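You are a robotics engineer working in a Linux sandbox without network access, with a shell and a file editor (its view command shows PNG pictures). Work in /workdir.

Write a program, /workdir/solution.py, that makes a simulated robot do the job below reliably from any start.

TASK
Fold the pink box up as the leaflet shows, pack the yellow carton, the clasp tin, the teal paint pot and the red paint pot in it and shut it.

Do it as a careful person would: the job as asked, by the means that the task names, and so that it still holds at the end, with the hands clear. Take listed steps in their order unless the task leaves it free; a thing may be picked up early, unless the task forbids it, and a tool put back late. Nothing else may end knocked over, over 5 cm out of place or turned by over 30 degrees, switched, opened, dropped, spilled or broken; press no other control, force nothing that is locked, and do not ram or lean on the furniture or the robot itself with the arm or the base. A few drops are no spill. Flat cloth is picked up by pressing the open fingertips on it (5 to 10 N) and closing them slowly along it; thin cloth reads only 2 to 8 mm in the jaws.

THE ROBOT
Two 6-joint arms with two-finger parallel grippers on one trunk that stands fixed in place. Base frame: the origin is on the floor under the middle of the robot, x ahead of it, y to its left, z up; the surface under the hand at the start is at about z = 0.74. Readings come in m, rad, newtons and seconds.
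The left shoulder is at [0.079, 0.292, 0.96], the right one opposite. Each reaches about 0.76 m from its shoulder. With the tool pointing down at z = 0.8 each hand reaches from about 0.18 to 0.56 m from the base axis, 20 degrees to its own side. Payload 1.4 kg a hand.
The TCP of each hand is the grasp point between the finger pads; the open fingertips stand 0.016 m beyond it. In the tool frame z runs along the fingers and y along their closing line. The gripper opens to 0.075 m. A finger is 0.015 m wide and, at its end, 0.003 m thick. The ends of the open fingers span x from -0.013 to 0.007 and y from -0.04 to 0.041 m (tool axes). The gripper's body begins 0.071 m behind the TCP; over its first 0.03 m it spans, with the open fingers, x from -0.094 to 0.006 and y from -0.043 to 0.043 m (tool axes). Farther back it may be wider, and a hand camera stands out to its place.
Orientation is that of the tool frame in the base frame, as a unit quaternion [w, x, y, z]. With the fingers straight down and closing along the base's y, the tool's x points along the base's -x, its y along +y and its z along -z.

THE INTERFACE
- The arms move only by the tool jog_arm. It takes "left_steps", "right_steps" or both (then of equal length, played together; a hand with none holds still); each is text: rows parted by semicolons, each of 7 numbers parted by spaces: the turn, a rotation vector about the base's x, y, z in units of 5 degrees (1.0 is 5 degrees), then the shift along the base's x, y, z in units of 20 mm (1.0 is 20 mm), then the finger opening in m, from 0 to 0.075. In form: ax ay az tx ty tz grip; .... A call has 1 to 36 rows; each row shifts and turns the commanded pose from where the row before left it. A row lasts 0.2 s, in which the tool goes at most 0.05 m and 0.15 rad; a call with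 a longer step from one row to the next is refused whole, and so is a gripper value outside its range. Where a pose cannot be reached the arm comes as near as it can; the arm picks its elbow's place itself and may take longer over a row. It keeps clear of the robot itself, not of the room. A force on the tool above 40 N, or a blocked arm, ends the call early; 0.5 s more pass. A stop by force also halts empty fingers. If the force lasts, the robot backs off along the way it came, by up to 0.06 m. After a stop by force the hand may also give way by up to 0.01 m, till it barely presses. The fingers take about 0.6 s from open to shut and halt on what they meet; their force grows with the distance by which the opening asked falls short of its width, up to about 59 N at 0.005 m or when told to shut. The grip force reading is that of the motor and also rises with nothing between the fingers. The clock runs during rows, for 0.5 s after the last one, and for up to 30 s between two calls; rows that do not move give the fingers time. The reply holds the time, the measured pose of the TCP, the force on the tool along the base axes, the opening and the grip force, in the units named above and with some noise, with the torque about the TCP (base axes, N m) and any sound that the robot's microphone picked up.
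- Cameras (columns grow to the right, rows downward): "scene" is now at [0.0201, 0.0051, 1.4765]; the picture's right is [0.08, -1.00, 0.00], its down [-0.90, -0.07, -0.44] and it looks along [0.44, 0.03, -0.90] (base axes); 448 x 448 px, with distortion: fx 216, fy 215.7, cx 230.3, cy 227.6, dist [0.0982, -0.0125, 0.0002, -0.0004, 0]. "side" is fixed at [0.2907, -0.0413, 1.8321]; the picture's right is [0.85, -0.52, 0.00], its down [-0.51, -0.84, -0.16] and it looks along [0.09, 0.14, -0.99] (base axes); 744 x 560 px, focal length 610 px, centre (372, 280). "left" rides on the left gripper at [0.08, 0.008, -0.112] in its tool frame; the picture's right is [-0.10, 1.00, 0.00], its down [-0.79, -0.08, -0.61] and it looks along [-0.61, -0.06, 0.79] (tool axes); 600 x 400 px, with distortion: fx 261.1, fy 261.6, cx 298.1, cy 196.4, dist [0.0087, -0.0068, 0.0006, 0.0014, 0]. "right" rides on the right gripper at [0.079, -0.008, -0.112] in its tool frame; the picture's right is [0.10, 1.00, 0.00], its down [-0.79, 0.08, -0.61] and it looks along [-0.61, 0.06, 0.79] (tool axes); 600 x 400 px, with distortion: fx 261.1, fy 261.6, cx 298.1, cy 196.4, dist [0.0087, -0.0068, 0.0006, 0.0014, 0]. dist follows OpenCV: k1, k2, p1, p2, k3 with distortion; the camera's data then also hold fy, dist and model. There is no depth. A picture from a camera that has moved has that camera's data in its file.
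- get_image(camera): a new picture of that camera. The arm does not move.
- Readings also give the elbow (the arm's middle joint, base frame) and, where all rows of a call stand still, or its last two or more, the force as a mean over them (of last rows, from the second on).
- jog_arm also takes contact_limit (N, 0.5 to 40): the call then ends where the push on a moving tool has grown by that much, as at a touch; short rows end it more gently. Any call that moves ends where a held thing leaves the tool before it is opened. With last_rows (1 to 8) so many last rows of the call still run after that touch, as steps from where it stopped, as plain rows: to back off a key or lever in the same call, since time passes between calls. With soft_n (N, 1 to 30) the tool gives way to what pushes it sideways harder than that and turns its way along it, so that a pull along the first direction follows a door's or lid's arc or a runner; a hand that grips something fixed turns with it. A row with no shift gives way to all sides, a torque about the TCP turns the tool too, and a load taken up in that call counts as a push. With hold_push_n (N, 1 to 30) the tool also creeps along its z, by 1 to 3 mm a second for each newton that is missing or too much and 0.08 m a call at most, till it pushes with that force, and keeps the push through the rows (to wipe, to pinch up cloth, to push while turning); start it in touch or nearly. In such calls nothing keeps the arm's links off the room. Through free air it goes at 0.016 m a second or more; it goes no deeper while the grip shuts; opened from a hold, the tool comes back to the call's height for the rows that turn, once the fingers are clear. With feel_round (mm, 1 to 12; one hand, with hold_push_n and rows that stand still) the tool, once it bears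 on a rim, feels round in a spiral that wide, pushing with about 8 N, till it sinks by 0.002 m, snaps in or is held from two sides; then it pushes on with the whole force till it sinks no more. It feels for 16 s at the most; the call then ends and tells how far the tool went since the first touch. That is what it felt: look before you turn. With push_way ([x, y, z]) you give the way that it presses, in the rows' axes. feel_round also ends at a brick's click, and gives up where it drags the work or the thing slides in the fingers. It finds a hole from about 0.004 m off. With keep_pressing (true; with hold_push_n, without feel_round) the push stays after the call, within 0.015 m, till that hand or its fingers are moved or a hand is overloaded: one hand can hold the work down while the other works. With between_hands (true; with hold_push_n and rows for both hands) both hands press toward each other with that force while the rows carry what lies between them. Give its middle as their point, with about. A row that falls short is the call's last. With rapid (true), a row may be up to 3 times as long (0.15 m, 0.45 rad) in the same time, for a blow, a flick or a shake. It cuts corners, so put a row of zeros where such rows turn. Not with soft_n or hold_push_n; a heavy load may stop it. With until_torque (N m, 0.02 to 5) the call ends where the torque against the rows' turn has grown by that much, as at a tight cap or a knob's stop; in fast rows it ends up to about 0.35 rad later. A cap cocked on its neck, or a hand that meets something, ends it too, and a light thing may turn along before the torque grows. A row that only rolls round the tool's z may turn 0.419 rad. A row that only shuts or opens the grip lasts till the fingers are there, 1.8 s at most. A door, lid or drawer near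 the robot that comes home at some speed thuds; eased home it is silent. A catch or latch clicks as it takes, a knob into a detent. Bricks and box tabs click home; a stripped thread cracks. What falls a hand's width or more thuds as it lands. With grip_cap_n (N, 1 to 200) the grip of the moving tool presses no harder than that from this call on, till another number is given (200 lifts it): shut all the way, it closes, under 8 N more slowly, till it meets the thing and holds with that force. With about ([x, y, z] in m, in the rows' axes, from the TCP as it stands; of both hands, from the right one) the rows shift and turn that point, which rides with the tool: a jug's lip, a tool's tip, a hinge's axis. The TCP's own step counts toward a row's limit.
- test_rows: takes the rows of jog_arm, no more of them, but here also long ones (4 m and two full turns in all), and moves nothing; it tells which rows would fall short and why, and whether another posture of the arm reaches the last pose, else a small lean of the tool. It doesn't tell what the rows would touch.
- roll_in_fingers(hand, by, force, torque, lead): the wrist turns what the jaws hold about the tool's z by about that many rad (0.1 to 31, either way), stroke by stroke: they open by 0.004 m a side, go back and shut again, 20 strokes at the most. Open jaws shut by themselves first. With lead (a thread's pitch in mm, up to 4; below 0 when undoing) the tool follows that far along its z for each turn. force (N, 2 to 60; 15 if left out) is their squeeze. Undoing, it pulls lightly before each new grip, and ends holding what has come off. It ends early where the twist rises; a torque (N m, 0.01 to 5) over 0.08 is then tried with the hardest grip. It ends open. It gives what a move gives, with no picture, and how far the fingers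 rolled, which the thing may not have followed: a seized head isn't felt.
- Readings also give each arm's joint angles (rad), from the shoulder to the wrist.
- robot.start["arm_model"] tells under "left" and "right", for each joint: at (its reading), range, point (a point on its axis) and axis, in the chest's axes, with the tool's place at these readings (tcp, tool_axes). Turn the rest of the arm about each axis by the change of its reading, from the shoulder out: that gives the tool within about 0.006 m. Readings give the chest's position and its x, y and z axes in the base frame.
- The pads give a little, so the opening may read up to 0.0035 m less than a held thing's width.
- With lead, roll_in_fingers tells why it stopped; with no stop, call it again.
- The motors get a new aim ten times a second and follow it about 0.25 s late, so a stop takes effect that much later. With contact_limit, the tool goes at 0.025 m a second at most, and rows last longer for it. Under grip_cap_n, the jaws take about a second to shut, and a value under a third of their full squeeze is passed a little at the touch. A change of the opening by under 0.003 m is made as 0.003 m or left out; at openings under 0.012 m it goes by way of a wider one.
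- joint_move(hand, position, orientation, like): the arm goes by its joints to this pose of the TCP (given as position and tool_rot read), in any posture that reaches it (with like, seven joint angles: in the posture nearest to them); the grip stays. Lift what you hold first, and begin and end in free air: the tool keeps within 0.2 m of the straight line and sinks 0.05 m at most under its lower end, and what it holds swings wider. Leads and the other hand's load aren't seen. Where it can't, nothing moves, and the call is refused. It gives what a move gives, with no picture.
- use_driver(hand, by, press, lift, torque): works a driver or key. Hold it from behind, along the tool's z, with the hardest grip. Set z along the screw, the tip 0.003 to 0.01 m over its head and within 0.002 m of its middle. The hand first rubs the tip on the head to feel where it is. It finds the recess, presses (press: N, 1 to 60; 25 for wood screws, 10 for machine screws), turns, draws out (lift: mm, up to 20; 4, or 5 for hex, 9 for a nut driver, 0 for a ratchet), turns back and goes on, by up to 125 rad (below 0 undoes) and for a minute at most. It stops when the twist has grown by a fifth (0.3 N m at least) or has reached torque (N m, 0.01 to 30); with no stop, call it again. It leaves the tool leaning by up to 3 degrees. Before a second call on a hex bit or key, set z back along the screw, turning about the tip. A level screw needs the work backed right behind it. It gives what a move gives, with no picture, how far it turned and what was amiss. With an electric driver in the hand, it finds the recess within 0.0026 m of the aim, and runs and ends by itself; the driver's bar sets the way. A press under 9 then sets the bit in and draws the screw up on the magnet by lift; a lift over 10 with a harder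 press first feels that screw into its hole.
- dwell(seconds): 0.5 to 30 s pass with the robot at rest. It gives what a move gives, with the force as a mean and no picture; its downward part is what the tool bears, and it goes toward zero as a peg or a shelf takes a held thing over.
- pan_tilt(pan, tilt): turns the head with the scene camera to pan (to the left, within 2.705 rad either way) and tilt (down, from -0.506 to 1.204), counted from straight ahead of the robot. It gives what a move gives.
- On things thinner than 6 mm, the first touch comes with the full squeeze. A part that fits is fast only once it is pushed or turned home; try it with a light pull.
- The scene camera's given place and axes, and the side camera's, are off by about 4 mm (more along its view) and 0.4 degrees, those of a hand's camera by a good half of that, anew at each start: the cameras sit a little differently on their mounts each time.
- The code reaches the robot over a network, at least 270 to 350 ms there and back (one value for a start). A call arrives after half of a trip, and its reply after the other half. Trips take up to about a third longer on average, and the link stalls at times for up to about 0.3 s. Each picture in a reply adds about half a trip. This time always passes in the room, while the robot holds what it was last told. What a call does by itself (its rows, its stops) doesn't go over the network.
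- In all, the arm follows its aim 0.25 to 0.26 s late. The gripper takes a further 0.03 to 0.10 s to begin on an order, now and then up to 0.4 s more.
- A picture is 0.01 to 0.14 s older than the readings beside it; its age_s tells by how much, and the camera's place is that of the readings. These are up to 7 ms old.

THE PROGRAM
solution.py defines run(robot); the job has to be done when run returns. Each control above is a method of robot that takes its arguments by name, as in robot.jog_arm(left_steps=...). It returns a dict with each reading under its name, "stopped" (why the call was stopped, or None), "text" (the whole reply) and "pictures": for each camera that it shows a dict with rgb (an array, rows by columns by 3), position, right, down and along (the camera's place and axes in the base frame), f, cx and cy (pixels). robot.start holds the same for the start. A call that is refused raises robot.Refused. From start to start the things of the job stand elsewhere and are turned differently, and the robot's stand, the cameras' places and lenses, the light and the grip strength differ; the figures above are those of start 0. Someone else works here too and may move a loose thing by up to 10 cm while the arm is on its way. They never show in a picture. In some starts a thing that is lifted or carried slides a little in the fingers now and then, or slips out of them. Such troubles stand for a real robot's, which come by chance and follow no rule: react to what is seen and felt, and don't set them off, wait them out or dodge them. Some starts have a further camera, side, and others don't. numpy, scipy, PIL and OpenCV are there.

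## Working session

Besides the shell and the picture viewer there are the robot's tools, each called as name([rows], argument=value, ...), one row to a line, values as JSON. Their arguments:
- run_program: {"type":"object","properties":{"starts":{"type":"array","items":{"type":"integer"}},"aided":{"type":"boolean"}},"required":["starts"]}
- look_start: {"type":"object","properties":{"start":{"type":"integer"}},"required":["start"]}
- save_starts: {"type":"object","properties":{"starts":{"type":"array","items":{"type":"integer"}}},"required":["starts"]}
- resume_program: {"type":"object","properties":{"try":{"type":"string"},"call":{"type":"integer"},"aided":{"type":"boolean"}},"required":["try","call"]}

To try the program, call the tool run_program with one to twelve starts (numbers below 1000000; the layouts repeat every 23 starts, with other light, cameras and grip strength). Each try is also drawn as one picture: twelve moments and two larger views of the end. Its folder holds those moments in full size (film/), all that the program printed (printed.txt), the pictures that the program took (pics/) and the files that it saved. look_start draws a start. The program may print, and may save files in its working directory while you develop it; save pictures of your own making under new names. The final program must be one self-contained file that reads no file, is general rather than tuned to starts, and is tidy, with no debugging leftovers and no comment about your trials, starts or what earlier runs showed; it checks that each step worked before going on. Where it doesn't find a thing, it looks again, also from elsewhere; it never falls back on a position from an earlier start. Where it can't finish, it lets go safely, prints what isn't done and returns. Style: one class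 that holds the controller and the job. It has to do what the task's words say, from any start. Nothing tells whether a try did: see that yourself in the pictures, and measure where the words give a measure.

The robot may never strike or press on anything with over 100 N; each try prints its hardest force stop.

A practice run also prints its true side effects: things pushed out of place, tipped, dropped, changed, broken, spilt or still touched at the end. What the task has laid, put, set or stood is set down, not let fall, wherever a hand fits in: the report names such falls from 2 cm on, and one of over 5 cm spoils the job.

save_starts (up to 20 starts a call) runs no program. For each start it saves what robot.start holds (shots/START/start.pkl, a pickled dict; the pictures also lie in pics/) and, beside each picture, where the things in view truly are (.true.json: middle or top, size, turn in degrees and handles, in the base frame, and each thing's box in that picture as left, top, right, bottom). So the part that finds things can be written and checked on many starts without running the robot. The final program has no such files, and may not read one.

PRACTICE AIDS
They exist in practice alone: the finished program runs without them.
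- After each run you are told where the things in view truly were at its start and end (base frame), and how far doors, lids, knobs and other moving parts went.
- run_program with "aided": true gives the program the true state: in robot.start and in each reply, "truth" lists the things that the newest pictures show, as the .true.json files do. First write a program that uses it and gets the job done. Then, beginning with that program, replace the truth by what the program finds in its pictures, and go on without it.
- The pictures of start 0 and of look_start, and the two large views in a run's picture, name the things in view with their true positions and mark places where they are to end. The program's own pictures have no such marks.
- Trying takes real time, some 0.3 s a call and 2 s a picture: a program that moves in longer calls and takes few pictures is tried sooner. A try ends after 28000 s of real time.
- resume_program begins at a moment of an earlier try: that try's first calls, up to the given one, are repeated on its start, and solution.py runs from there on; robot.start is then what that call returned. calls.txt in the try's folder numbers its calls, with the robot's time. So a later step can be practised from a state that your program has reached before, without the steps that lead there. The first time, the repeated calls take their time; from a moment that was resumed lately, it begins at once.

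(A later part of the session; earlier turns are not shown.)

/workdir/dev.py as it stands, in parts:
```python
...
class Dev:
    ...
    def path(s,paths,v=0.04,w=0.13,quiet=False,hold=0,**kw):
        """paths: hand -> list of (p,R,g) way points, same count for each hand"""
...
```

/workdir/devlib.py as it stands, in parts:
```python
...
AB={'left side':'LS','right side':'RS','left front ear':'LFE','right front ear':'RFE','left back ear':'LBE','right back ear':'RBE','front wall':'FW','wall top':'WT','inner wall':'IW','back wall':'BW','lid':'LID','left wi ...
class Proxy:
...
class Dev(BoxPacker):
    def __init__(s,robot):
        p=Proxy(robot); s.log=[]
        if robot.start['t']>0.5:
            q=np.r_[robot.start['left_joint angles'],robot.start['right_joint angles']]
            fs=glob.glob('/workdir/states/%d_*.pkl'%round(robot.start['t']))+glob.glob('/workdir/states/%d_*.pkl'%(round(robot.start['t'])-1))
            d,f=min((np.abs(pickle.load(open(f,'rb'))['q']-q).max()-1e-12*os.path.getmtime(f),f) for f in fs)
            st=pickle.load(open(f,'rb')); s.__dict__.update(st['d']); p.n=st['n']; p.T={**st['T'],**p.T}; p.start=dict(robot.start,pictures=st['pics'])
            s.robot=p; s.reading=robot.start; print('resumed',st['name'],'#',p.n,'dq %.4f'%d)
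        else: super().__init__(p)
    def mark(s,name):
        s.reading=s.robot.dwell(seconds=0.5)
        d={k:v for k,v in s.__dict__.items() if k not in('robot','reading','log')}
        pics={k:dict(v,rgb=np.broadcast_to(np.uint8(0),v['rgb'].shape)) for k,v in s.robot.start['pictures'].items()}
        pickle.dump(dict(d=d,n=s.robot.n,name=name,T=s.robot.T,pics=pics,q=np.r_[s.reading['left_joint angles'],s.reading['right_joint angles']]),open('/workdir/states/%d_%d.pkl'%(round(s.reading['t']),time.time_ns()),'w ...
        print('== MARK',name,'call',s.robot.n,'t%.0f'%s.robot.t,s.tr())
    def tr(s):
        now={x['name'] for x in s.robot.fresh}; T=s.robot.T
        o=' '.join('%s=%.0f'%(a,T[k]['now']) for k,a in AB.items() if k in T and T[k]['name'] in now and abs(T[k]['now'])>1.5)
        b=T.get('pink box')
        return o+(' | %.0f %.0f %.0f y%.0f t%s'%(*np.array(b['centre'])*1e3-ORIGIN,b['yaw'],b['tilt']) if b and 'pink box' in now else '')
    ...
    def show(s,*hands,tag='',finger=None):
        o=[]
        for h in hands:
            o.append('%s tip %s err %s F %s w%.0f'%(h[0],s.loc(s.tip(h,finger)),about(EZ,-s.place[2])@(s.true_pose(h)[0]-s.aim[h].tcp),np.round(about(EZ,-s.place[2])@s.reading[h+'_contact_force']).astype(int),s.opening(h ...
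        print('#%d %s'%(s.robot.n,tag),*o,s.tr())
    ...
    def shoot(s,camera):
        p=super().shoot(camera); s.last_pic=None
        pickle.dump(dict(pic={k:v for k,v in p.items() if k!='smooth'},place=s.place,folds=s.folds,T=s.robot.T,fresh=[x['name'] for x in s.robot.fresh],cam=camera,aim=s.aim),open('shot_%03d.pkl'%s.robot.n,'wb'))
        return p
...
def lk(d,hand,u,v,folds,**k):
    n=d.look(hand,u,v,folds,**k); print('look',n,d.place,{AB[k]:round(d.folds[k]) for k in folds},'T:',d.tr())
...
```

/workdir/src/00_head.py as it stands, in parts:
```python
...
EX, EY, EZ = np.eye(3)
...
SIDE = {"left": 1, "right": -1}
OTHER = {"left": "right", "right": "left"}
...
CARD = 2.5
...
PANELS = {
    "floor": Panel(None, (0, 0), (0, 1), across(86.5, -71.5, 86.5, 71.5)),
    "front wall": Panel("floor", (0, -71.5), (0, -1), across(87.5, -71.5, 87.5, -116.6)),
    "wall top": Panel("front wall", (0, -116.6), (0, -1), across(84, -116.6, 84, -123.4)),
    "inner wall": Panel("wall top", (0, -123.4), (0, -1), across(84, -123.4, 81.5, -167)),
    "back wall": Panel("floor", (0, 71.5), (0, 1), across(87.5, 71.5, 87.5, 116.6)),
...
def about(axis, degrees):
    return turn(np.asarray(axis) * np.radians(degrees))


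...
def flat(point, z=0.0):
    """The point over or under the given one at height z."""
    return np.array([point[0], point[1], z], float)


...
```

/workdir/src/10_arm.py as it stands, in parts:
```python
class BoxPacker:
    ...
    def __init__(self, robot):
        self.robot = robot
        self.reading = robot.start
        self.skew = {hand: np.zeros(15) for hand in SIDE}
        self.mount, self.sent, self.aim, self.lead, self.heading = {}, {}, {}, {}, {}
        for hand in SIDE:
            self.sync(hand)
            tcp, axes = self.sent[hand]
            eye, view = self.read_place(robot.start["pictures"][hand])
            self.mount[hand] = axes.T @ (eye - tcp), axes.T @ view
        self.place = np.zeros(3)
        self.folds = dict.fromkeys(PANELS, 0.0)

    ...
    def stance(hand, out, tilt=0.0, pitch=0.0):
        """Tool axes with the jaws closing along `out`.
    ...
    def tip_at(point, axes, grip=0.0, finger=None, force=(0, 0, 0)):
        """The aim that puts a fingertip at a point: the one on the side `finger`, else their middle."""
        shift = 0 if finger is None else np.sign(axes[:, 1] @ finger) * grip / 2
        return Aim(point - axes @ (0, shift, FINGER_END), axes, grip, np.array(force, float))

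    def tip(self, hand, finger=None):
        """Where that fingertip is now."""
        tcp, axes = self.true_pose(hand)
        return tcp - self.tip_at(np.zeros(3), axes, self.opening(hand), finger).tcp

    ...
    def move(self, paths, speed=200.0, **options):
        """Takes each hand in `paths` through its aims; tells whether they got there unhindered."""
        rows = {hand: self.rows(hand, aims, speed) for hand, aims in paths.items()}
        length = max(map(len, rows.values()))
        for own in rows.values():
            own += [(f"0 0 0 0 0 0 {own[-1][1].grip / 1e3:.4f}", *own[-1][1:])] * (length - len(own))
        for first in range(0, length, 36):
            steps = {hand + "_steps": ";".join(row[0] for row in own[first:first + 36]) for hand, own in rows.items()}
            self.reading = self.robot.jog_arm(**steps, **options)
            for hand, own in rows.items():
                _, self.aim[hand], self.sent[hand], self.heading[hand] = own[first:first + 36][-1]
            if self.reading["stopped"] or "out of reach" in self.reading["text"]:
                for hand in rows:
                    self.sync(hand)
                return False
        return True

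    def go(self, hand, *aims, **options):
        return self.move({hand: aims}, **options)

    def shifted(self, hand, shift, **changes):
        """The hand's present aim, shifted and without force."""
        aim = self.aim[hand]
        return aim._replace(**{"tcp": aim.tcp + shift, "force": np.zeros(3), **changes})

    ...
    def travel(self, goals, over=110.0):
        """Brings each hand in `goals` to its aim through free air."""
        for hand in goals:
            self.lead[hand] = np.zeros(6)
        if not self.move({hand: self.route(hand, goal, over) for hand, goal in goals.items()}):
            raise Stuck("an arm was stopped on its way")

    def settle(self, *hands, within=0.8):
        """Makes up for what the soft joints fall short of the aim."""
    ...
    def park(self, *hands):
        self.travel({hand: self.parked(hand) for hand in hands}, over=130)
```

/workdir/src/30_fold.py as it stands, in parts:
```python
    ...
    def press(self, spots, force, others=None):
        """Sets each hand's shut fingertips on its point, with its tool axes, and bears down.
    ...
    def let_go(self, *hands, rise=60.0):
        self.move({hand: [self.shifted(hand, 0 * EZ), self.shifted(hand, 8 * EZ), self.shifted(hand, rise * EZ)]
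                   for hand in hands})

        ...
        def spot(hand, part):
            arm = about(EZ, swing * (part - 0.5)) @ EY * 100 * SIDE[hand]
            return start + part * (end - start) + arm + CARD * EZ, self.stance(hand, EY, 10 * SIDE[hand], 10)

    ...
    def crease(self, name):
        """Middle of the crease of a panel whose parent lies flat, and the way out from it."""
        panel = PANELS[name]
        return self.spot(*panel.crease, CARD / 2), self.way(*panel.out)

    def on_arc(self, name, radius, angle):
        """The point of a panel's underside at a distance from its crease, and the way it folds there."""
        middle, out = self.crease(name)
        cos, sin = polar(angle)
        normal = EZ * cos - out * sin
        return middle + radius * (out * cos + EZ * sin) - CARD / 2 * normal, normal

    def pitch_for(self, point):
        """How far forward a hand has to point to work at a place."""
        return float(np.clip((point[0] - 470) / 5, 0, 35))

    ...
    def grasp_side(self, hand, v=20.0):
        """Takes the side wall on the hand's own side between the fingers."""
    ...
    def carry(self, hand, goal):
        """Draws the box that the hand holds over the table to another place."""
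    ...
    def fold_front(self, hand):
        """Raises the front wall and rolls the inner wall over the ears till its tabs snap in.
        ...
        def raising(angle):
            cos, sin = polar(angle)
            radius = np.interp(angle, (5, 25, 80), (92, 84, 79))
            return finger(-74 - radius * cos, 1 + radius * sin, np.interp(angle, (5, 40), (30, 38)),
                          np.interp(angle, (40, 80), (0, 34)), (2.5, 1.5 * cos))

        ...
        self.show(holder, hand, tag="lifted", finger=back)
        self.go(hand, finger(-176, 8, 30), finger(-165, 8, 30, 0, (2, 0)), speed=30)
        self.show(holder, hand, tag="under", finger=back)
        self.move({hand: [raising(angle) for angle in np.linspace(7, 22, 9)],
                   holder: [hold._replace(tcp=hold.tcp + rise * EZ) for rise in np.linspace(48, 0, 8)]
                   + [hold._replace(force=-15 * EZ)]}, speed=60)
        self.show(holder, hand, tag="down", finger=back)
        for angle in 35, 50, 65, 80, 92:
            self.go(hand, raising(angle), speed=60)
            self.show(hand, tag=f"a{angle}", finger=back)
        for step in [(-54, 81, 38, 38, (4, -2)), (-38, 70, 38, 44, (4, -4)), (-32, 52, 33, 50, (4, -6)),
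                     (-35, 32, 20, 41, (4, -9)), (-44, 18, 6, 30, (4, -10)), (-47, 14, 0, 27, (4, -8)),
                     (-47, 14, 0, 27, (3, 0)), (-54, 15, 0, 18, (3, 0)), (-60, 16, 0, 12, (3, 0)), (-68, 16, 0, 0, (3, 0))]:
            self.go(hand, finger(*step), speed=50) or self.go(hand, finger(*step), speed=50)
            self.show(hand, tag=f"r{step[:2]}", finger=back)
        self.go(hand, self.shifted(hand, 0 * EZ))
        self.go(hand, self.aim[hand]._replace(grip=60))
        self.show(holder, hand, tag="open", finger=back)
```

resume_program(try="034_start1", call=208, aided=true)

```text
start 1: the program ran to its end; ended at 445 s after 28 calls; force stops 0; side effects: none; picture: runs/035_start1/film.png
truly, at the start (base frame, m): pink box middle [0.461, 0.035, 0.741], turned -91.0 degrees; yellow carton middle [0.366, -0.161, 0.753], turned -152.0 degrees; pink box inside top [0.462, 0.035, 0.743], turned -91.0 degrees; clasp tin middle [0.68, -0.177, 0.751], turned 92.0 degrees; teal paint pot middle [0.405, 0.264, 0.756], turned -136.0 degrees; red paint pot middle [0.564, 0.198, 0.756], turned 179.0 degrees; folded t-shirt middle [0.45, -0.513, 0.771], turned -89.0 degrees; folded t-shirt middle [0.441, -0.51, 0.75], turned -91.0 degrees; pink box left front ear middle [0.367, 0.146, 0.741], turned to -0.0 degrees (shut 90.0, open 0.0); pink box inner wall middle [0.315, 0.039, 0.741], turned to 0.0 degrees (shut 90.0, open 0.0); pink box wall top middle [0.341, 0.038, 0.741], turned to -0.0 degrees (shut 90.0, open 0.0); pink box front wall middle [0.367, 0.037, 0.741], turned to -0.0 degrees (shut 90.0, open 0.0); pink box left side middle [0.464, 0.144, 0.741], turned to 0.0 degrees (shut 90.0, open 0.0); pink box right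 front ear middle [0.361, -0.072, 0.741], turned to -0.0 degrees (shut 90.0, open 0.0); pink box left back ear middle [0.557, 0.141, 0.741], turned to 0.0 degrees (shut 90.0, open 0.0); green clay dish middle [0.34, 0.476, 0.751], turned -90.0 degrees
truly, at the end (base frame, m): pink box middle [0.405, 0.012, 0.741], turned -44.0 degrees; yellow carton middle [0.3, -0.346, 0.753], turned 180.0 degrees; pink box inside top [0.406, 0.013, 0.743], turned -44.0 degrees; clasp tin middle [0.458, -0.337, 0.751], turned 81.0 degrees; teal paint pot middle [0.29, 0.329, 0.756], turned -130.0 degrees; red paint pot middle [0.444, 0.353, 0.756], turned -171.0 degrees; pink box inner wall middle [0.351, -0.045, 0.794], turned to 43.9 degrees (shut 90.0, open 0.0); pink box wall top middle [0.337, -0.059, 0.78], turned to 55.2 degrees (shut 90.0, open 0.0); pink box left front ear middle [0.309, 0.003, 0.769], turned to 80.4 degrees (shut 90.0, open 0.0); pink box right side middle [0.47, -0.05, 0.764], turned to 81.4 degrees (shut 90.0, open 0.0); pink box left side middle [0.34, 0.075, 0.764], turned to 79.9 degrees (shut 90.0, open 0.0); pink box right front ear middle [0.399, -0.083, 0.768], turned to 80.4 degrees (shut 90.0, open 0.0); pink box right back ear middle [0.502, 0.019, 0.767], turned to 82.4 degrees (shut 90.0, open 0.0); pink box left back ear middle [0.408, 0.11, 0.768], turned to 80.2 degrees (shut 90.0, open 0.0); pink box front wall middle [0.346, -0.05, 0.759], turned to 51.0 degrees (shut 90.0, open 0.0); pink box back wall middle [0.471, 0.08, 0.742], turned to 0.2 degrees (shut 90.0, open 0.0)
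truly, parts that move: pink box left front ear turns from 90 (shut) to 0 (open) degrees: -0 at the start, -0 to 90.8 on the way, 80.4 at the end; pink box inner wall turns from 90 (shut) to 0 (open) degrees: 0 at the start, 0 to 86.3 on the way, 43.9 at the end; pink box wall top turns from 90 (shut) to 0 (open) degrees: -0 at the start, -0 to 98.1 on the way, 55.2 at the end; pink box front wall turns from 90 (shut) to 0 (open) degrees: -0 at the start, -0 to 90.7 on the way, 51 at the end; pink box left side turns from 90 (shut) to 0 (open) degrees: 0 at the start, 0 to 90.8 on the way, 79.9 at the end; pink box right front ear turns from 90 (shut) to 0 (open) degrees: -0 at the start, -0 to 102.1 on the way, 80.4 at the end; pink box left back ear turns from 90 (shut) to 0 (open) degrees: 0 at the start, 0 to 80.4 on the way, 80.2 at the end; pink box right back ear turns from 90 (shut) to 0 (open) degrees: 82.7 at the start, 82.4 to 82.7 on the way, 82.4 at the end
ip [  30.7 -107.3   76.1] err [1.3 0.6 2.1] F [-2 -5  1] w21 LS=90 RS=77 LFE=88 RFE=78 LBE=80 RBE=83 FW=54 WT=11 IW=8 | 410 18 1 y-43 t0
#217 a80 r tip [ 33.5 -84.7  82.3] err [0.6 3.  3.4] F [-1 -4  0] w34 LS=90 RS=76 LFE=89 RFE=84 LBE=80 RBE=83 FW=71 WT=10 IW=7 | 410 18 1 y-43 t0
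#218 a92 r tip [ 36.5 -69.8  83.7] err [0.7 1.4 3.6] F [-1 -4  0] w34 LS=91 RS=76 LFE=89 RFE=87 LBE=80 RBE=83 FW=81 WT=9 IW=6 | 410 18 1 y-43 t0
#219 r(-54, 81) r tip [ 39.7 -53.6  82.9] err [1.8 0.8 2.1] F [-1 -7  1] w37 LS=91 RS=76 LFE=90 RFE=92 LBE=80 RBE=83 FW=91 WT=11 IW=7 | 410 18 1 y-43 t0
#220 r(-38, 70) r tip [ 39.3 -36.5  73.6] err [1.5 1.6 3.4] F [-1 -7  4] w44 LS=91 RS=77 LFE=90 RFE=96 LBE=80 RBE=83 FW=91 WT=32 IW=14 | 410 18 1 y-43 t0
#221 r(-32, 52) r tip [ 39.  -26.3  59.4] err [1.3 5.8 6.5] F [ 1 -3  6] w50 LS=91 RS=81 LFE=91 RFE=102 LBE=80 RBE=83 FW=91 WT=57 IW=14 | 411 18 1 y-43 t0
#222 r(-35, 32) r tip [ 39.3 -27.6  38.3] err [1.6 7.1 5.6] F [-1 -4  5] w41 LS=91 RS=90 LFE=90 RFE=94 LBE=80 RBE=82 FW=91 WT=92 IW=11 | 411 18 1 y-43 t0
#223 r(-44, 18) r tip [ 39.6 -35.6  24.2] err [1.9 8.9 5.6] F [-2 -5  8] w28 LS=91 RS=90 LFE=90 RFE=92 LBE=80 RBE=82 FW=90 WT=98 IW=39 | 411 18 1 y-43 t0
#224 r(-47, 14) r tip [ 39.8 -37.5  20.6] err [2.2 9.7 6. ] F [ 0 -6  6] w25 LS=91 RS=90 LFE=90 RFE=90 LBE=80 RBE=82 FW=90 WT=98 IW=48 | 411 18 1 y-43 t0
#225 r(-47, 14) r tip [ 40.  -37.2  21.3] err [ 2.3 10.   6.7] F [ 0 -3  2] w25 LS=91 RS=90 LFE=90 RFE=90 LBE=80 RBE=82 FW=90 WT=98 IW=48 | 411 18 1 y-43 t0
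#226 r(-54, 15) r tip [ 40.1 -43.3  21.5] err [2.4 9.6 6.1] F [2 4 0] w19 LS=91 RS=90 LFE=90 RFE=90 LBE=80 RBE=82 FW=89 WT=97 IW=61 | 411 18 1 y-43 t0
#227 r(-60, 16) r tip [ 41.6 -46.   21.7] err [ 3.9 11.   5.3] F [ 0  3 -2] w17 LS=91 RS=89 LFE=90 RFE=90 LBE=80 RBE=82 FW=89 WT=88 IW=74 | 411 18 1 y-42 t0
#228 r(-68, 16) r tip [ 39.9 -46.9  21.9] err [ 3.6 12.7  5.5] F [ 1  0 -1] w15 LS=91 RS=89 LFE=90 RFE=90 LBE=80 RBE=82 FW=89 WT=83 IW=81 | 411 18 2 y-42 t0
#230 open l tip [-88.4  24.6  10.2] err [-2.8  4.1 -3.8] F [-2  1 13] w2 r tip [ 40.3 -33.5  22.6] err [3.9 4.3 5.9] F [1 5 1] w60 LS=91 RS=88 LFE=89 RFE=89 LBE=80 RBE=82 FW=86 WT=76 IW=63 | 411 18 1 y-43 t0
#232  LS=80 RS=82 LFE=80 RFE=80 LBE=80 RBE=82 FW=51 WT=55 IW=44 | 405 12 1 y-44 t0
look 139 [405.8  14.1 -43.4] {'LS': 84, 'RS': 86} T: LS=80 RS=81 LFE=80 RFE=80 LBE=80 RBE=82 FW=51 WT=55 IW=44 | 405 12 1 y-44 t0
== MARK front call 236 t445 LS=80 RS=81 LFE=80 RFE=80 LBE=80 RBE=82 FW=51 WT=55 IW=44 | 405 12 1 y-44 t0
```

```bash
cd /workdir && python - <<'E'
s=open('src/30_fold.py').read()
a=s.index("                     (-47, 14, 0, 27, (3, 0)), (-54"); 
s=s[:a]+'''                     (-47, 14, 0, 27, (3, 0))]:
            self.go(hand, finger(*step), speed=50) or self.go(hand, finger(*step), speed=50)
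        return finger
'''
s=s.replace('''            self.go(hand, raising(angle), speed=60)
            self.show(hand, tag=f"a{angle}", finger=back)''','''            self.go(hand, raising(angle), speed=60)''')
open('src/30_fold.py','w').write(s)
E
cat > solution.py <<'E'
import sys; sys.path.insert(0,'/workdir')
from devlib import *
def run(robot):
    d=Dev(robot); h='right'; back=d.way(0,1)
    finger=d.fold_front(h); d.mark('rolled')
    def st(tag,*a):
        d.go(h,finger(*a),speed=40) or d.go(h,finger(*a),speed=40); d.show(h,tag=tag+' G%.0f'%d.reading[h+'_gripper_force'],finger=back)
    st('A',-40,6,0,28,(3,-6)); st('A',-40,6,0,28,(3,0)); st('A',-48,6,0,18,(2,0)); st('A',-60,6,0,0,(2,0)); d.shoot(h); d.shoot('left')
    st('B',-60,8,8,0,(2,0)); st('B',-60,10,14,0,(2,0)); st('B',-60,8,6,0,(2,0));  st('B',-60,7,0,0,(2,0)); d.shoot(h)
    st('C',-60,14,0,0,(2,5)); st('C',-60,7,0,0,(2,-10))
E
```

```text
(no output)
```

resume_program(try="034_start1", call=208, aided=true)

```text
start 1: the program ran to its end; ended at 442 s after 31 calls; force stops 0; side effects: kit box front is still touched; kit box inner is still touched; kit box left side is still touched; picture: runs/036_start1/film.png
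truly, at the start (base frame, m): pink box middle [0.461, 0.035, 0.741], turned -91.0 degrees; yellow carton middle [0.366, -0.161, 0.753], turned -152.0 degrees; pink box inside top [0.462, 0.035, 0.743], turned -91.0 degrees; clasp tin middle [0.68, -0.177, 0.751], turned 92.0 degrees; teal paint pot middle [0.405, 0.264, 0.756], turned -136.0 degrees; red paint pot middle [0.564, 0.198, 0.756], turned 179.0 degrees; folded t-shirt middle [0.45, -0.513, 0.771], turned -89.0 degrees; folded t-shirt middle [0.441, -0.51, 0.75], turned -91.0 degrees; pink box left front ear middle [0.367, 0.146, 0.741], turned to -0.0 degrees (shut 90.0, open 0.0); pink box inner wall middle [0.315, 0.039, 0.741], turned to 0.0 degrees (shut 90.0, open 0.0); pink box wall top middle [0.341, 0.038, 0.741], turned to -0.0 degrees (shut 90.0, open 0.0); pink box front wall middle [0.367, 0.037, 0.741], turned to -0.0 degrees (shut 90.0, open 0.0); pink box left side middle [0.464, 0.144, 0.741], turned to 0.0 degrees (shut 90.0, open 0.0); pink box right front ear middle [0.361, -0.072, 0.741], turned to -0.0 degrees (shut 90.0, open 0.0); pink box left back ear middle [0.557, 0.141, 0.741], turned to 0.0 degrees (shut 90.0, open 0.0); green clay dish middle [0.34, 0.476, 0.751], turned -90.0 degrees
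truly, at the end (base frame, m): pink box middle [0.412, 0.014, 0.741], turned -44.0 degrees; yellow carton middle [0.3, -0.346, 0.753], turned 180.0 degrees; pink box inside top [0.413, 0.015, 0.743], turned -44.0 degrees; clasp tin middle [0.458, -0.337, 0.751], turned 81.0 degrees; teal paint pot middle [0.29, 0.329, 0.756], turned -130.0 degrees; red paint pot middle [0.444, 0.353, 0.756], turned -171.0 degrees; pink box right front ear middle [0.407, -0.076, 0.765], turned to 89.6 degrees (shut 90.0, open 0.0); pink box left side middle [0.35, 0.074, 0.764], turned to 89.7 degrees (shut 90.0, open 0.0); pink box inner wall middle [0.367, -0.033, 0.766], turned to 106.7 degrees (shut 90.0, open 0.0); pink box front wall middle [0.363, -0.038, 0.764], turned to 90.1 degrees (shut 90.0, open 0.0); pink box wall top middle [0.365, -0.035, 0.787], turned to 73.6 degrees (shut 90.0, open 0.0); pink box left back ear middle [0.418, 0.109, 0.764], turned to 80.3 degrees (shut 90.0, open 0.0); pink box right side middle [0.475, -0.047, 0.764], turned to 88.5 degrees (shut 90.0, open 0.0); pink box left front ear middle [0.323, 0.005, 0.764], turned to 89.6 degrees (shut 90.0, open 0.0); pink box back wall middle [0.477, 0.082, 0.742], turned to 0.5 degrees (shut 90.0, open 0.0); pink box right back ear middle [0.506, 0.022, 0.765], turned to 82.5 degrees (shut 90.0, open 0.0)
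truly, parts that move: pink box left front ear turns from 90 (shut) to 0 (open) degrees: -0 at the start, -0 to 90.9 on the way, 89.6 at the end; pink box inner wall turns from 90 (shut) to 0 (open) degrees: 0 at the start, 0 to 117.9 on the way, 106.7 at the end; pink box wall top turns from 90 (shut) to 0 (open) degrees: -0 at the start, -0 to 98.1 on the way, 73.6 at the end; pink box front wall turns from 90 (shut) to 0 (open) degrees: -0 at the start, -0 to 90.7 on the way, 90.1 at the end; pink box left side turns from 90 (shut) to 0 (open) degrees: 0 at the start, 0 to 90.9 on the way, 89.7 at the end; pink box right front ear turns from 90 (shut) to 0 (open) degrees: -0 at the start, -0 to 101.9 on the way, 89.6 at the end; pink box left back ear turns from 90 (shut) to 0 (open) degrees: 0 at the start, 0 to 80.4 on the way, 80.3 at the end; pink box back wall turns from 90 (shut) to 0 (open) degrees: 0.2 at the start, 0.1 to 0.5 on the way, 0.5 at the end
resumed held # 208 dq -0.0018
#211 lifted l tip [-86.8  21.2  67.2] err [-1.3  1.1 -1.8] F [ 0  0 -2] w2 r tip [  21.7 -179.3   11.3] err [-0.2 -0.2 -0.8] F [-1  0 -2] w0 LS=74 LFE=80 RFE=78 LBE=80 RBE=83 | 404 16 32 y-44 t16
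#212 under l tip [-87.   23.   67.1] err [-1.5  2.7 -1.9] F [ 0  1 -2] w2 r tip [  23.6 -163.1   10.2] err [1.6 1.8 2.1] F [ 1 -4  1] w0 LS=74 LFE=80 RFE=78 LBE=80 RBE=83 FW=2 | 407 19 32 y-44 t16
#213 down l tip [-89.6  23.8  10.2] err [-3.9  3.4 -3.8] F [-5  1 12] w2 r tip [  26.2 -153.1   33.9] err [4.  0.  1.1] F [ 1  2 -4] w0 LS=90 LFE=81 RFE=78 LBE=80 RBE=83 FW=16 WT=10 IW=9 | 408 17 1 y-44 t0
== MARK rolled call 226 t427 LS=91 RS=90 LFE=90 RFE=90 LBE=80 RBE=82 FW=90 WT=98 IW=48 | 410 18 2 y-43 t0
#227 A G3 r tip [ 40.1 -36.7  12.2] err [2.3 3.5 5.9] F [ 0 -4  8] w27 LS=91 RS=90 LFE=90 RFE=90 LBE=80 RBE=82 FW=90 WT=98 IW=54 | 410 18 1 y-43 t0
#228 A G4 r tip [ 40.4 -36.1  12.8] err [2.6 4.2 6.5] F [-1 -9  1] w27 LS=91 RS=90 LFE=90 RFE=90 LBE=80 RBE=82 FW=90 WT=98 IW=54 | 410 18 1 y-43 t0
#229 A G22 r tip [ 42.1 -43.2  12.6] err [4.3 3.5 6.4] F [0 2 3] w20 LS=91 RS=89 LFE=90 RFE=90 LBE=80 RBE=82 FW=90 WT=87 IW=74 | 411 18 1 y-43 t0
#230 A G54 r tip [ 42.5 -54.1  13.3] err [4.6 1.6 7.2] F [-2 -7  3] w9 LS=91 RS=88 LFE=90 RFE=90 LBE=80 RBE=82 FW=90 WT=72 IW=108 | 411 18 1 y-43 t0
#233 B G54 r tip [ 43.  -56.1  14.8] err [ 4.8 -1.3  6.1] F [1 8 4] w11 LS=90 RS=88 LFE=90 RFE=90 LBE=80 RBE=82 FW=90 WT=64 IW=114 | 410 14 2 y-45 t1
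#234 B G54 r tip [ 43.5 -55.6  16.6] err [ 5.3 -2.   5.1] F [-1  0  0] w13 LS=90 RS=88 LFE=90 RFE=90 LBE=80 RBE=82 FW=90 WT=55 IW=118 | 410 13 3 y-45 t1
#235 B G53 r tip [ 41.9 -59.2  14.3] err [ 3.8 -3.7  5.9] F [-1 -2  2] w9 LS=90 RS=88 LFE=90 RFE=90 LBE=80 RBE=82 FW=90 WT=69 IW=111 | 410 13 3 y-45 t1
#236 B G52 r tip [ 42.2 -58.7  13.2] err [ 4.2 -2.9  6.2] F [ -2 -10   2] w9 LS=90 RS=88 LFE=90 RFE=90 LBE=80 RBE=82 FW=90 WT=74 IW=106 | 410 13 1 y-45 t0
#238 C G52 r tip [ 45.6 -56.   18.1] err [ 7.4 -0.2  4.2] F [  0   3 -10] w8 LS=91 RS=88 LFE=90 RFE=90 LBE=80 RBE=82 FW=90 WT=74 IW=106 | 412 14 4 y-44 t1
#239 C G51 r tip [ 43.3 -57.5  12. ] err [ 5.4 -1.7  5. ] F [ 0 -4 12] w8 LS=90 RS=88 LFE=90 RFE=90 LBE=80 RBE=82 FW=90 WT=74 IW=107 | 412 14 1 y-44 t0
```

```bash
cd /workdir && python mont.py -r 036 -p '*' -c 2 -w 750
```

```text
/workdir/runs/036_start1 3
```

View /workdir/v/m.png

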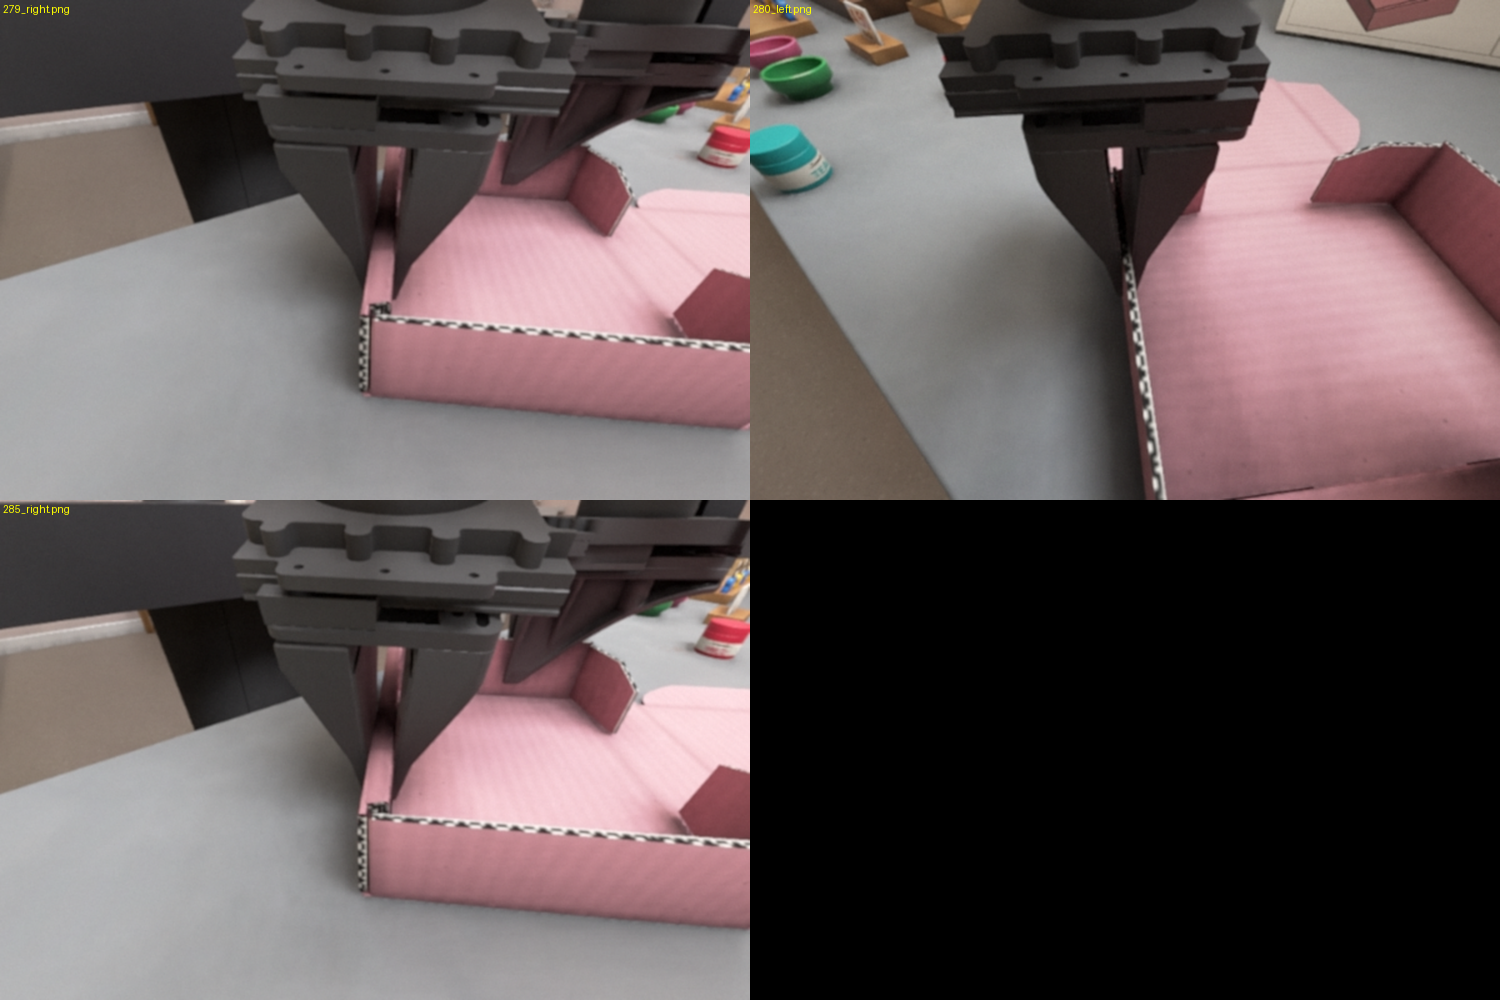

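```bash
cd /workdir && cat > solution.py <<'E'
import sys; sys.path.insert(0,'/workdir')
from devlib import *
def run(robot):
    d=self=Dev(robot); h=hand='right'; back=d.way(0,1)
    upright=np.column_stack([self.way(-SIDE[hand], 0), SIDE[hand] * back, -EZ])
    def finger(v, z, tilt, grip=0.0, force=(0, 0)):
        axes = about(self.way(1, 0), tilt) @ about(back, -15 * SIDE[hand]) @ upright
        return self.tip_at(self.spot(38, v, z), axes, grip, back, self.way(0, *force))
    def st(tag,*a):
        d.go(h,finger(*a),speed=40) or d.go(h,finger(*a),speed=40); d.show(h,tag=tag+' G%.0f'%d.reading[h+'_gripper_force'],finger=back)
    st('A',-40,6,0,28,(3,-6)); st('A',-40,6,0,28,(3,0)); st('A',-48,6,0,18,(2,0)); st('A',-60,6,0,0,(2,0))
    st('E',-55,6,0,11,(0,0)); st('E',-55,4,0,11,(0,-3));  st('E',-55,6,0,0,(0,0))
    st('B',-58,6,-6,0,(0,0)); st('B',-56,6,-12,0,(0,-4)); st('B',-56,6,0,0,(0,-4)); st('O',-35,6,0,60,(0,0))
E
```

```text
(no output)
```

resume_program(try="036_start1", call=226, aided=true)

```text
start 1: the program ran to its end; ended at 442 s after 11 calls; force stops 0; side effects: kit box left side is still touched; picture: runs/037_start1/film.png
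truly, at the start (base frame, m): pink box middle [0.461, 0.035, 0.741], turned -91.0 degrees; yellow carton middle [0.366, -0.161, 0.753], turned -152.0 degrees; pink box inside top [0.462, 0.035, 0.743], turned -91.0 degrees; clasp tin middle [0.68, -0.177, 0.751], turned 92.0 degrees; teal paint pot middle [0.405, 0.264, 0.756], turned -136.0 degrees; red paint pot middle [0.564, 0.198, 0.756], turned 179.0 degrees; folded t-shirt middle [0.45, -0.513, 0.771], turned -89.0 degrees; folded t-shirt middle [0.441, -0.51, 0.75], turned -91.0 degrees; pink box left front ear middle [0.367, 0.146, 0.741], turned to -0.0 degrees (shut 90.0, open 0.0); pink box inner wall middle [0.315, 0.039, 0.741], turned to 0.0 degrees (shut 90.0, open 0.0); pink box wall top middle [0.341, 0.038, 0.741], turned to -0.0 degrees (shut 90.0, open 0.0); pink box front wall middle [0.367, 0.037, 0.741], turned to -0.0 degrees (shut 90.0, open 0.0); pink box left side middle [0.464, 0.144, 0.741], turned to 0.0 degrees (shut 90.0, open 0.0); pink box right front ear middle [0.361, -0.072, 0.741], turned to -0.0 degrees (shut 90.0, open 0.0); pink box left back ear middle [0.557, 0.141, 0.741], turned to 0.0 degrees (shut 90.0, open 0.0); green clay dish middle [0.34, 0.476, 0.751], turned -90.0 degrees
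truly, at the end (base frame, m): pink box middle [0.411, 0.018, 0.741], turned -43.0 degrees; yellow carton middle [0.3, -0.346, 0.753], turned 180.0 degrees; pink box inside top [0.412, 0.02, 0.743], turned -43.0 degrees; clasp tin middle [0.458, -0.337, 0.751], turned 81.0 degrees; teal paint pot middle [0.29, 0.329, 0.756], turned -130.0 degrees; red paint pot middle [0.444, 0.353, 0.756], turned -171.0 degrees; pink box right front ear middle [0.407, -0.071, 0.765], turned to 89.6 degrees (shut 90.0, open 0.0); pink box left side middle [0.348, 0.078, 0.764], turned to 90.8 degrees (shut 90.0, open 0.0); pink box front wall middle [0.362, -0.034, 0.764], turned to 89.4 degrees (shut 90.0, open 0.0); pink box inner wall middle [0.367, -0.029, 0.765], turned to 97.1 degrees (shut 90.0, open 0.0); pink box wall top middle [0.364, -0.031, 0.787], turned to 81.9 degrees (shut 90.0, open 0.0); pink box left back ear middle [0.416, 0.113, 0.763], turned to 80.3 degrees (shut 90.0, open 0.0); pink box right side middle [0.474, -0.041, 0.764], turned to 88.9 degrees (shut 90.0, open 0.0); pink box left front ear middle [0.322, 0.008, 0.764], turned to 89.6 degrees (shut 90.0, open 0.0); pink box back wall middle [0.475, 0.087, 0.742], turned to 0.8 degrees (shut 90.0, open 0.0); pink box right back ear middle [0.505, 0.028, 0.764], turned to 82.5 degrees (shut 90.0, open 0.0)
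truly, parts that move: pink box left front ear turns from 90 (shut) to 0 (open) degrees: -0 at the start, -0 to 90.9 on the way, 89.6 at the end; pink box inner wall turns from 90 (shut) to 0 (open) degrees: 0 at the start, 0 to 108.9 on the way, 97.1 at the end; pink box wall top turns from 90 (shut) to 0 (open) degrees: -0 at the start, -0 to 98.1 on the way, 81.9 at the end; pink box front wall turns from 90 (shut) to 0 (open) degrees: -0 at the start, -0 to 90.7 on the way, 89.4 at the end; pink box left side turns from 90 (shut) to 0 (open) degrees: 0 at the start, 0 to 90.9 on the way, 90.8 at the end; pink box right front ear turns from 90 (shut) to 0 (open) degrees: -0 at the start, -0 to 101.9 on the way, 89.6 at the end; pink box left back ear turns from 90 (shut) to 0 (open) degrees: 0 at the start, 0 to 80.4 on the way, 80.3 at the end; pink box back wall turns from 90 (shut) to 0 (open) degrees: 0.2 at the start, 0.1 to 3.7 on the way, 0.8 at the end
resumed rolled # 226 dq -0.0018
#227 A G2 r tip [ 40.4 -36.7  11.8] err [2.6 3.5 5.5] F [-1 -6  6] w27 LS=91 RS=90 LFE=90 RFE=90 LBE=80 RBE=82 FW=90 WT=98 IW=54 | 410 18 1 y-43 t0
#228 A G3 r tip [ 40.4 -36.1  12.3] err [2.6 4.2 6. ] F [ 0 -9  3] w27 LS=91 RS=90 LFE=90 RFE=90 LBE=80 RBE=82 FW=90 WT=98 IW=54 | 410 18 1 y-43 t0
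#229 A G24 r tip [ 42.1 -42.4  12.5] err [4.2 4.1 6.3] F [ 0 -4  0] w21 LS=91 RS=89 LFE=90 RFE=90 LBE=80 RBE=82 FW=90 WT=88 IW=73 | 410 18 1 y-43 t0
#230 A G54 r tip [ 41.9 -54.1  13.4] err [4.  1.4 7.3] F [2 5 4] w9 LS=91 RS=88 LFE=90 RFE=90 LBE=80 RBE=82 FW=90 WT=71 IW=109 | 411 18 1 y-43 t0
#231 E G2 r tip [ 41.8 -54.3  11.6] err [4.  0.7 5.6] F [-1  0  2] w11 LS=91 RS=89 LFE=90 RFE=90 LBE=80 RBE=82 FW=90 WT=78 IW=101 | 410 18 2 y-43 t0
   >> #232 heard: click, click
#232 E G1 r tip [ 41.8 -54.9   8.8] err [3.9 0.1 4.7] F [-2 -3  3] w11 LS=91 RS=89 LFE=90 RFE=90 LBE=80 RBE=82 FW=90 WT=81 IW=98 | 410 18 1 y-43 t0
#233 E G54 r tip [ 41.1 -55.4   9.5] err [ 3.3 -4.5  3.6] F [ 0 -6 -1] w9 LS=91 RS=89 LFE=90 RFE=90 LBE=80 RBE=82 FW=90 WT=81 IW=99 | 410 18 2 y-43 t0
#234 B G54 r tip [ 42.6 -55.7  13. ] err [ 4.8 -2.1  7.5] F [ -2 -12   5] w9 LS=91 RS=89 LFE=90 RFE=90 LBE=80 RBE=82 FW=91 WT=83 IW=98 BW=2 | 411 18 4 y-43 t2
#235 B G54 r tip [ 43.5 -53.8  15.1] err [ 5.7 -3.2 10.3] F [ 0 -7 11] w12 LS=91 RS=89 LFE=90 RFE=90 LBE=80 RBE=82 FW=91 WT=84 IW=97 BW=4 | 412 18 6 y-42 t3
#236 B G54 r tip [ 41.7 -54.8   8.5] err [ 3.9 -2.8  2.5] F [1 6 0] w8 LS=91 RS=89 LFE=90 RFE=90 LBE=80 RBE=82 FW=90 WT=82 IW=98 | 411 19 1 y-43 t0
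#237 O G0 r tip [ 40.5 -36.3   9.3] err [ 2.9 -1.   3.3] F [ 1  4 -2] w60 LS=91 RS=89 LFE=90 RFE=90 LBE=80 RBE=82 FW=89 WT=82 IW=97 | 411 19 1 y-43 t0
```

```bash
cd /workdir && python - <<'E'
s=open('src/30_fold.py').read()
a=s.index("        for step in [(-54, 81"); 
s=s[:a]+'''        for step in [(-54, 81, 38, 38, (4, -2)), (-38, 70, 38, 44, (4, -4)), (-32, 52, 33, 50, (4, -6)),
                     (-35, 32, 20, 41, (4, -9)), (-42, 16, 6, 30, (4, -10)), (-43, 6, 0, 28, (3, -6)),
                     (-43, 6, 0, 28, (3, 0))]:
            self.go(hand, finger(*step), speed=50) or self.go(hand, finger(*step), speed=50)
        self.show(hand, tag="rolled", finger=back)
        self.clicks = 0
        for _ in range(3):
            for step in [(-52, 6, 0, 18, (2, 0)), (-63, 6, 0, 0, (2, 0)), (-58, 6, 0, 11, (0, 0)), (-58, 4, 0, 11, (0, -4))]:
                self.go(hand, finger(*step), speed=40)
                self.show(hand, tag="pinch", finger=back)
            if self.clicks >= 2:
                break
        self.go(hand, finger(-36, 8, 0, 56))

    def release(self, hand):
        """Lets go of a wall and rises from it."""
        self.go(hand, self.shifted(hand, 0 * EZ))
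        self.go(hand, self.shifted(hand, 0 * EZ, grip=44), grip_cap_n=200)
        self.go(hand, self.shifted(hand, 70 * EZ))

    def pushing(self, hand, name, radius, angle, push=0.0, grip=30.0):
        """The aim of the slanting hand whose lower finger is under a panel, at this angle of it."""
        middle, out = self.crease(name)
        point, normal = self.on_arc(name, radius, angle)
        axes = self.stance(hand, out, 42, self.pitch_for(middle))
        return self.tip_at(flat(point, max(point[2], 3)), axes, grip, out, push * normal)

    def fold_lid_part(self, hand, name, length, goal, stand):
        """Folds a wing or the flap. The other hand lifts the box to let a finger under it, then holds the lid."""
        holder, (middle, out) = OTHER[hand], self.crease(name)
        hold, radius = self.aim[holder], length - 13
        self.travel({hand: self.pushing(hand, name, length + 16, 0, 0, 75)._replace(force=np.zeros(3))})
        self.settle(hand, within=1.5)
        self.go(holder, hold._replace(tcp=hold.tcp + 45 * EZ), speed=60)
        self.show(holder, tag="lifted")
        self.go(hand, self.pushing(hand, name, radius, 0, 0, 75), speed=40)
        self.show(hand, tag="under", finger=out)
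        self.go(holder, hold, speed=40)
        self.release(holder)
        self.show(hand, tag="propped", finger=out)
        point = self.spot(*stand, CARD)
        self.press({holder: (point, self.stance(holder, -out, 20, self.pitch_for(point)))}, 25)
        self.show(holder, tag="pressed")
        for angles in (15, 30, 45), (60, 75, 90), (105, 120, 135), (145, 155, goal):
            self.go(hand, *(self.pushing(hand, name, radius, angle, 3 + angle / 30, np.interp(angle, (0, 60), (75, 30)))
                            for angle in angles), speed=40)
            self.show(hand, tag=f"{angles}", finger=out)
        for _ in range(2):
            offset = self.tip(hand, out) - middle
            reached = np.degrees(np.arctan2(offset[2], offset @ out) + CARD / 2 / np.linalg.norm(offset))
            print("reached", reached)
            if reached > goal - 3:
                break
            self.settle(hand)
            self.show(hand, tag="more", finger=out)
        self.go(hand, *(self.pushing(hand, name, radius + 4, angle) for angle in np.arange(goal - 15, 0.66 * (goal - 23) - 20, -15)),
                speed=60)
        self.let_go(*SIDE)
        self.folds[name] = 0.665 * (goal - 30)
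'''
s=s.replace("return float(np.clip((point[0] - 470) / 5, 0, 35))","return float(np.clip((point[0] - 440) / 4, 0, 35))")
open('src/30_fold.py','w').write(s)
s=open('src/10_arm.py').read()
s=s.replace('''            self.reading = self.robot.jog_arm(**steps, **options)
''','''            self.reading = self.robot.jog_arm(**steps, **options)
            self.clicks += self.reading["text"].count("click")
''')
open('src/10_arm.py','w').write(s)
s=open('src/00_head.py').read()
s=s.replace("        self.place = np.zeros(3)\n","        self.clicks = 0\n        self.place = np.zeros(3)\n")
open('src/00_head.py','w').write(s)
s=open('devlib.py').read()
s=s.replace("p=Proxy(robot); s.log=[]","p=Proxy(robot); s.log=[]; s.clicks=0")
# shorter truth line: only what changed
s=s.replace('''if k in T and T[k]['name'] in now and abs(T[k]['now'])>1.5)''','''if k in T and T[k]['name'] in now and abs(T[k]['now']-s.said.get(k,0))>1.5)
        s.said.update({k:T[k]['now'] for k in AB if k in T and abs(T[k]['now']-s.said.get(k,0))>1.5})''').replace("s.log=[];","s.log=[]; s.said={};").replace("('robot','reading','log')","('robot','reading','log','said')")
s=s.replace("    def mark(s,name):\n","    def mark(s,name):\n        s.said={}\n")
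open('devlib.py','w').write(s)
E
cat > solution.py <<'E'
import sys; sys.path.insert(0,'/workdir')
from devlib import *
def run(robot):
    d=Dev(robot)
    d.fold_front('right'); d.let_go('right',rise=90)
    d.folds.update({k:90 for k in PANELS if 'front ear' in k or 'side' in k or k in('front wall',)}); d.folds.update({'wall top':82,'inner wall':98,'left back ear':81,'right back ear':81})
    d.park('right'); d.go('left',d.shifted('left',0*EZ)); d.carry('left',(335,10,-90)); d.release('left'); d.park('left')
    lk(d,'right',0,40,{}); d.mark('front')
    for h in ('right','left'):
        o=OTHER[h]; d.park(h); d.grasp_side(o); d.carry(o,(335,10,-90))
        d.fold_lid_part(h,h+' wing',37.5,165,(30*SIDE[h],185)); d.park(o); lk(d,h,0,60,{h+' wing':10})
    d.mark('wings')
E
```

```text
(no output)
```

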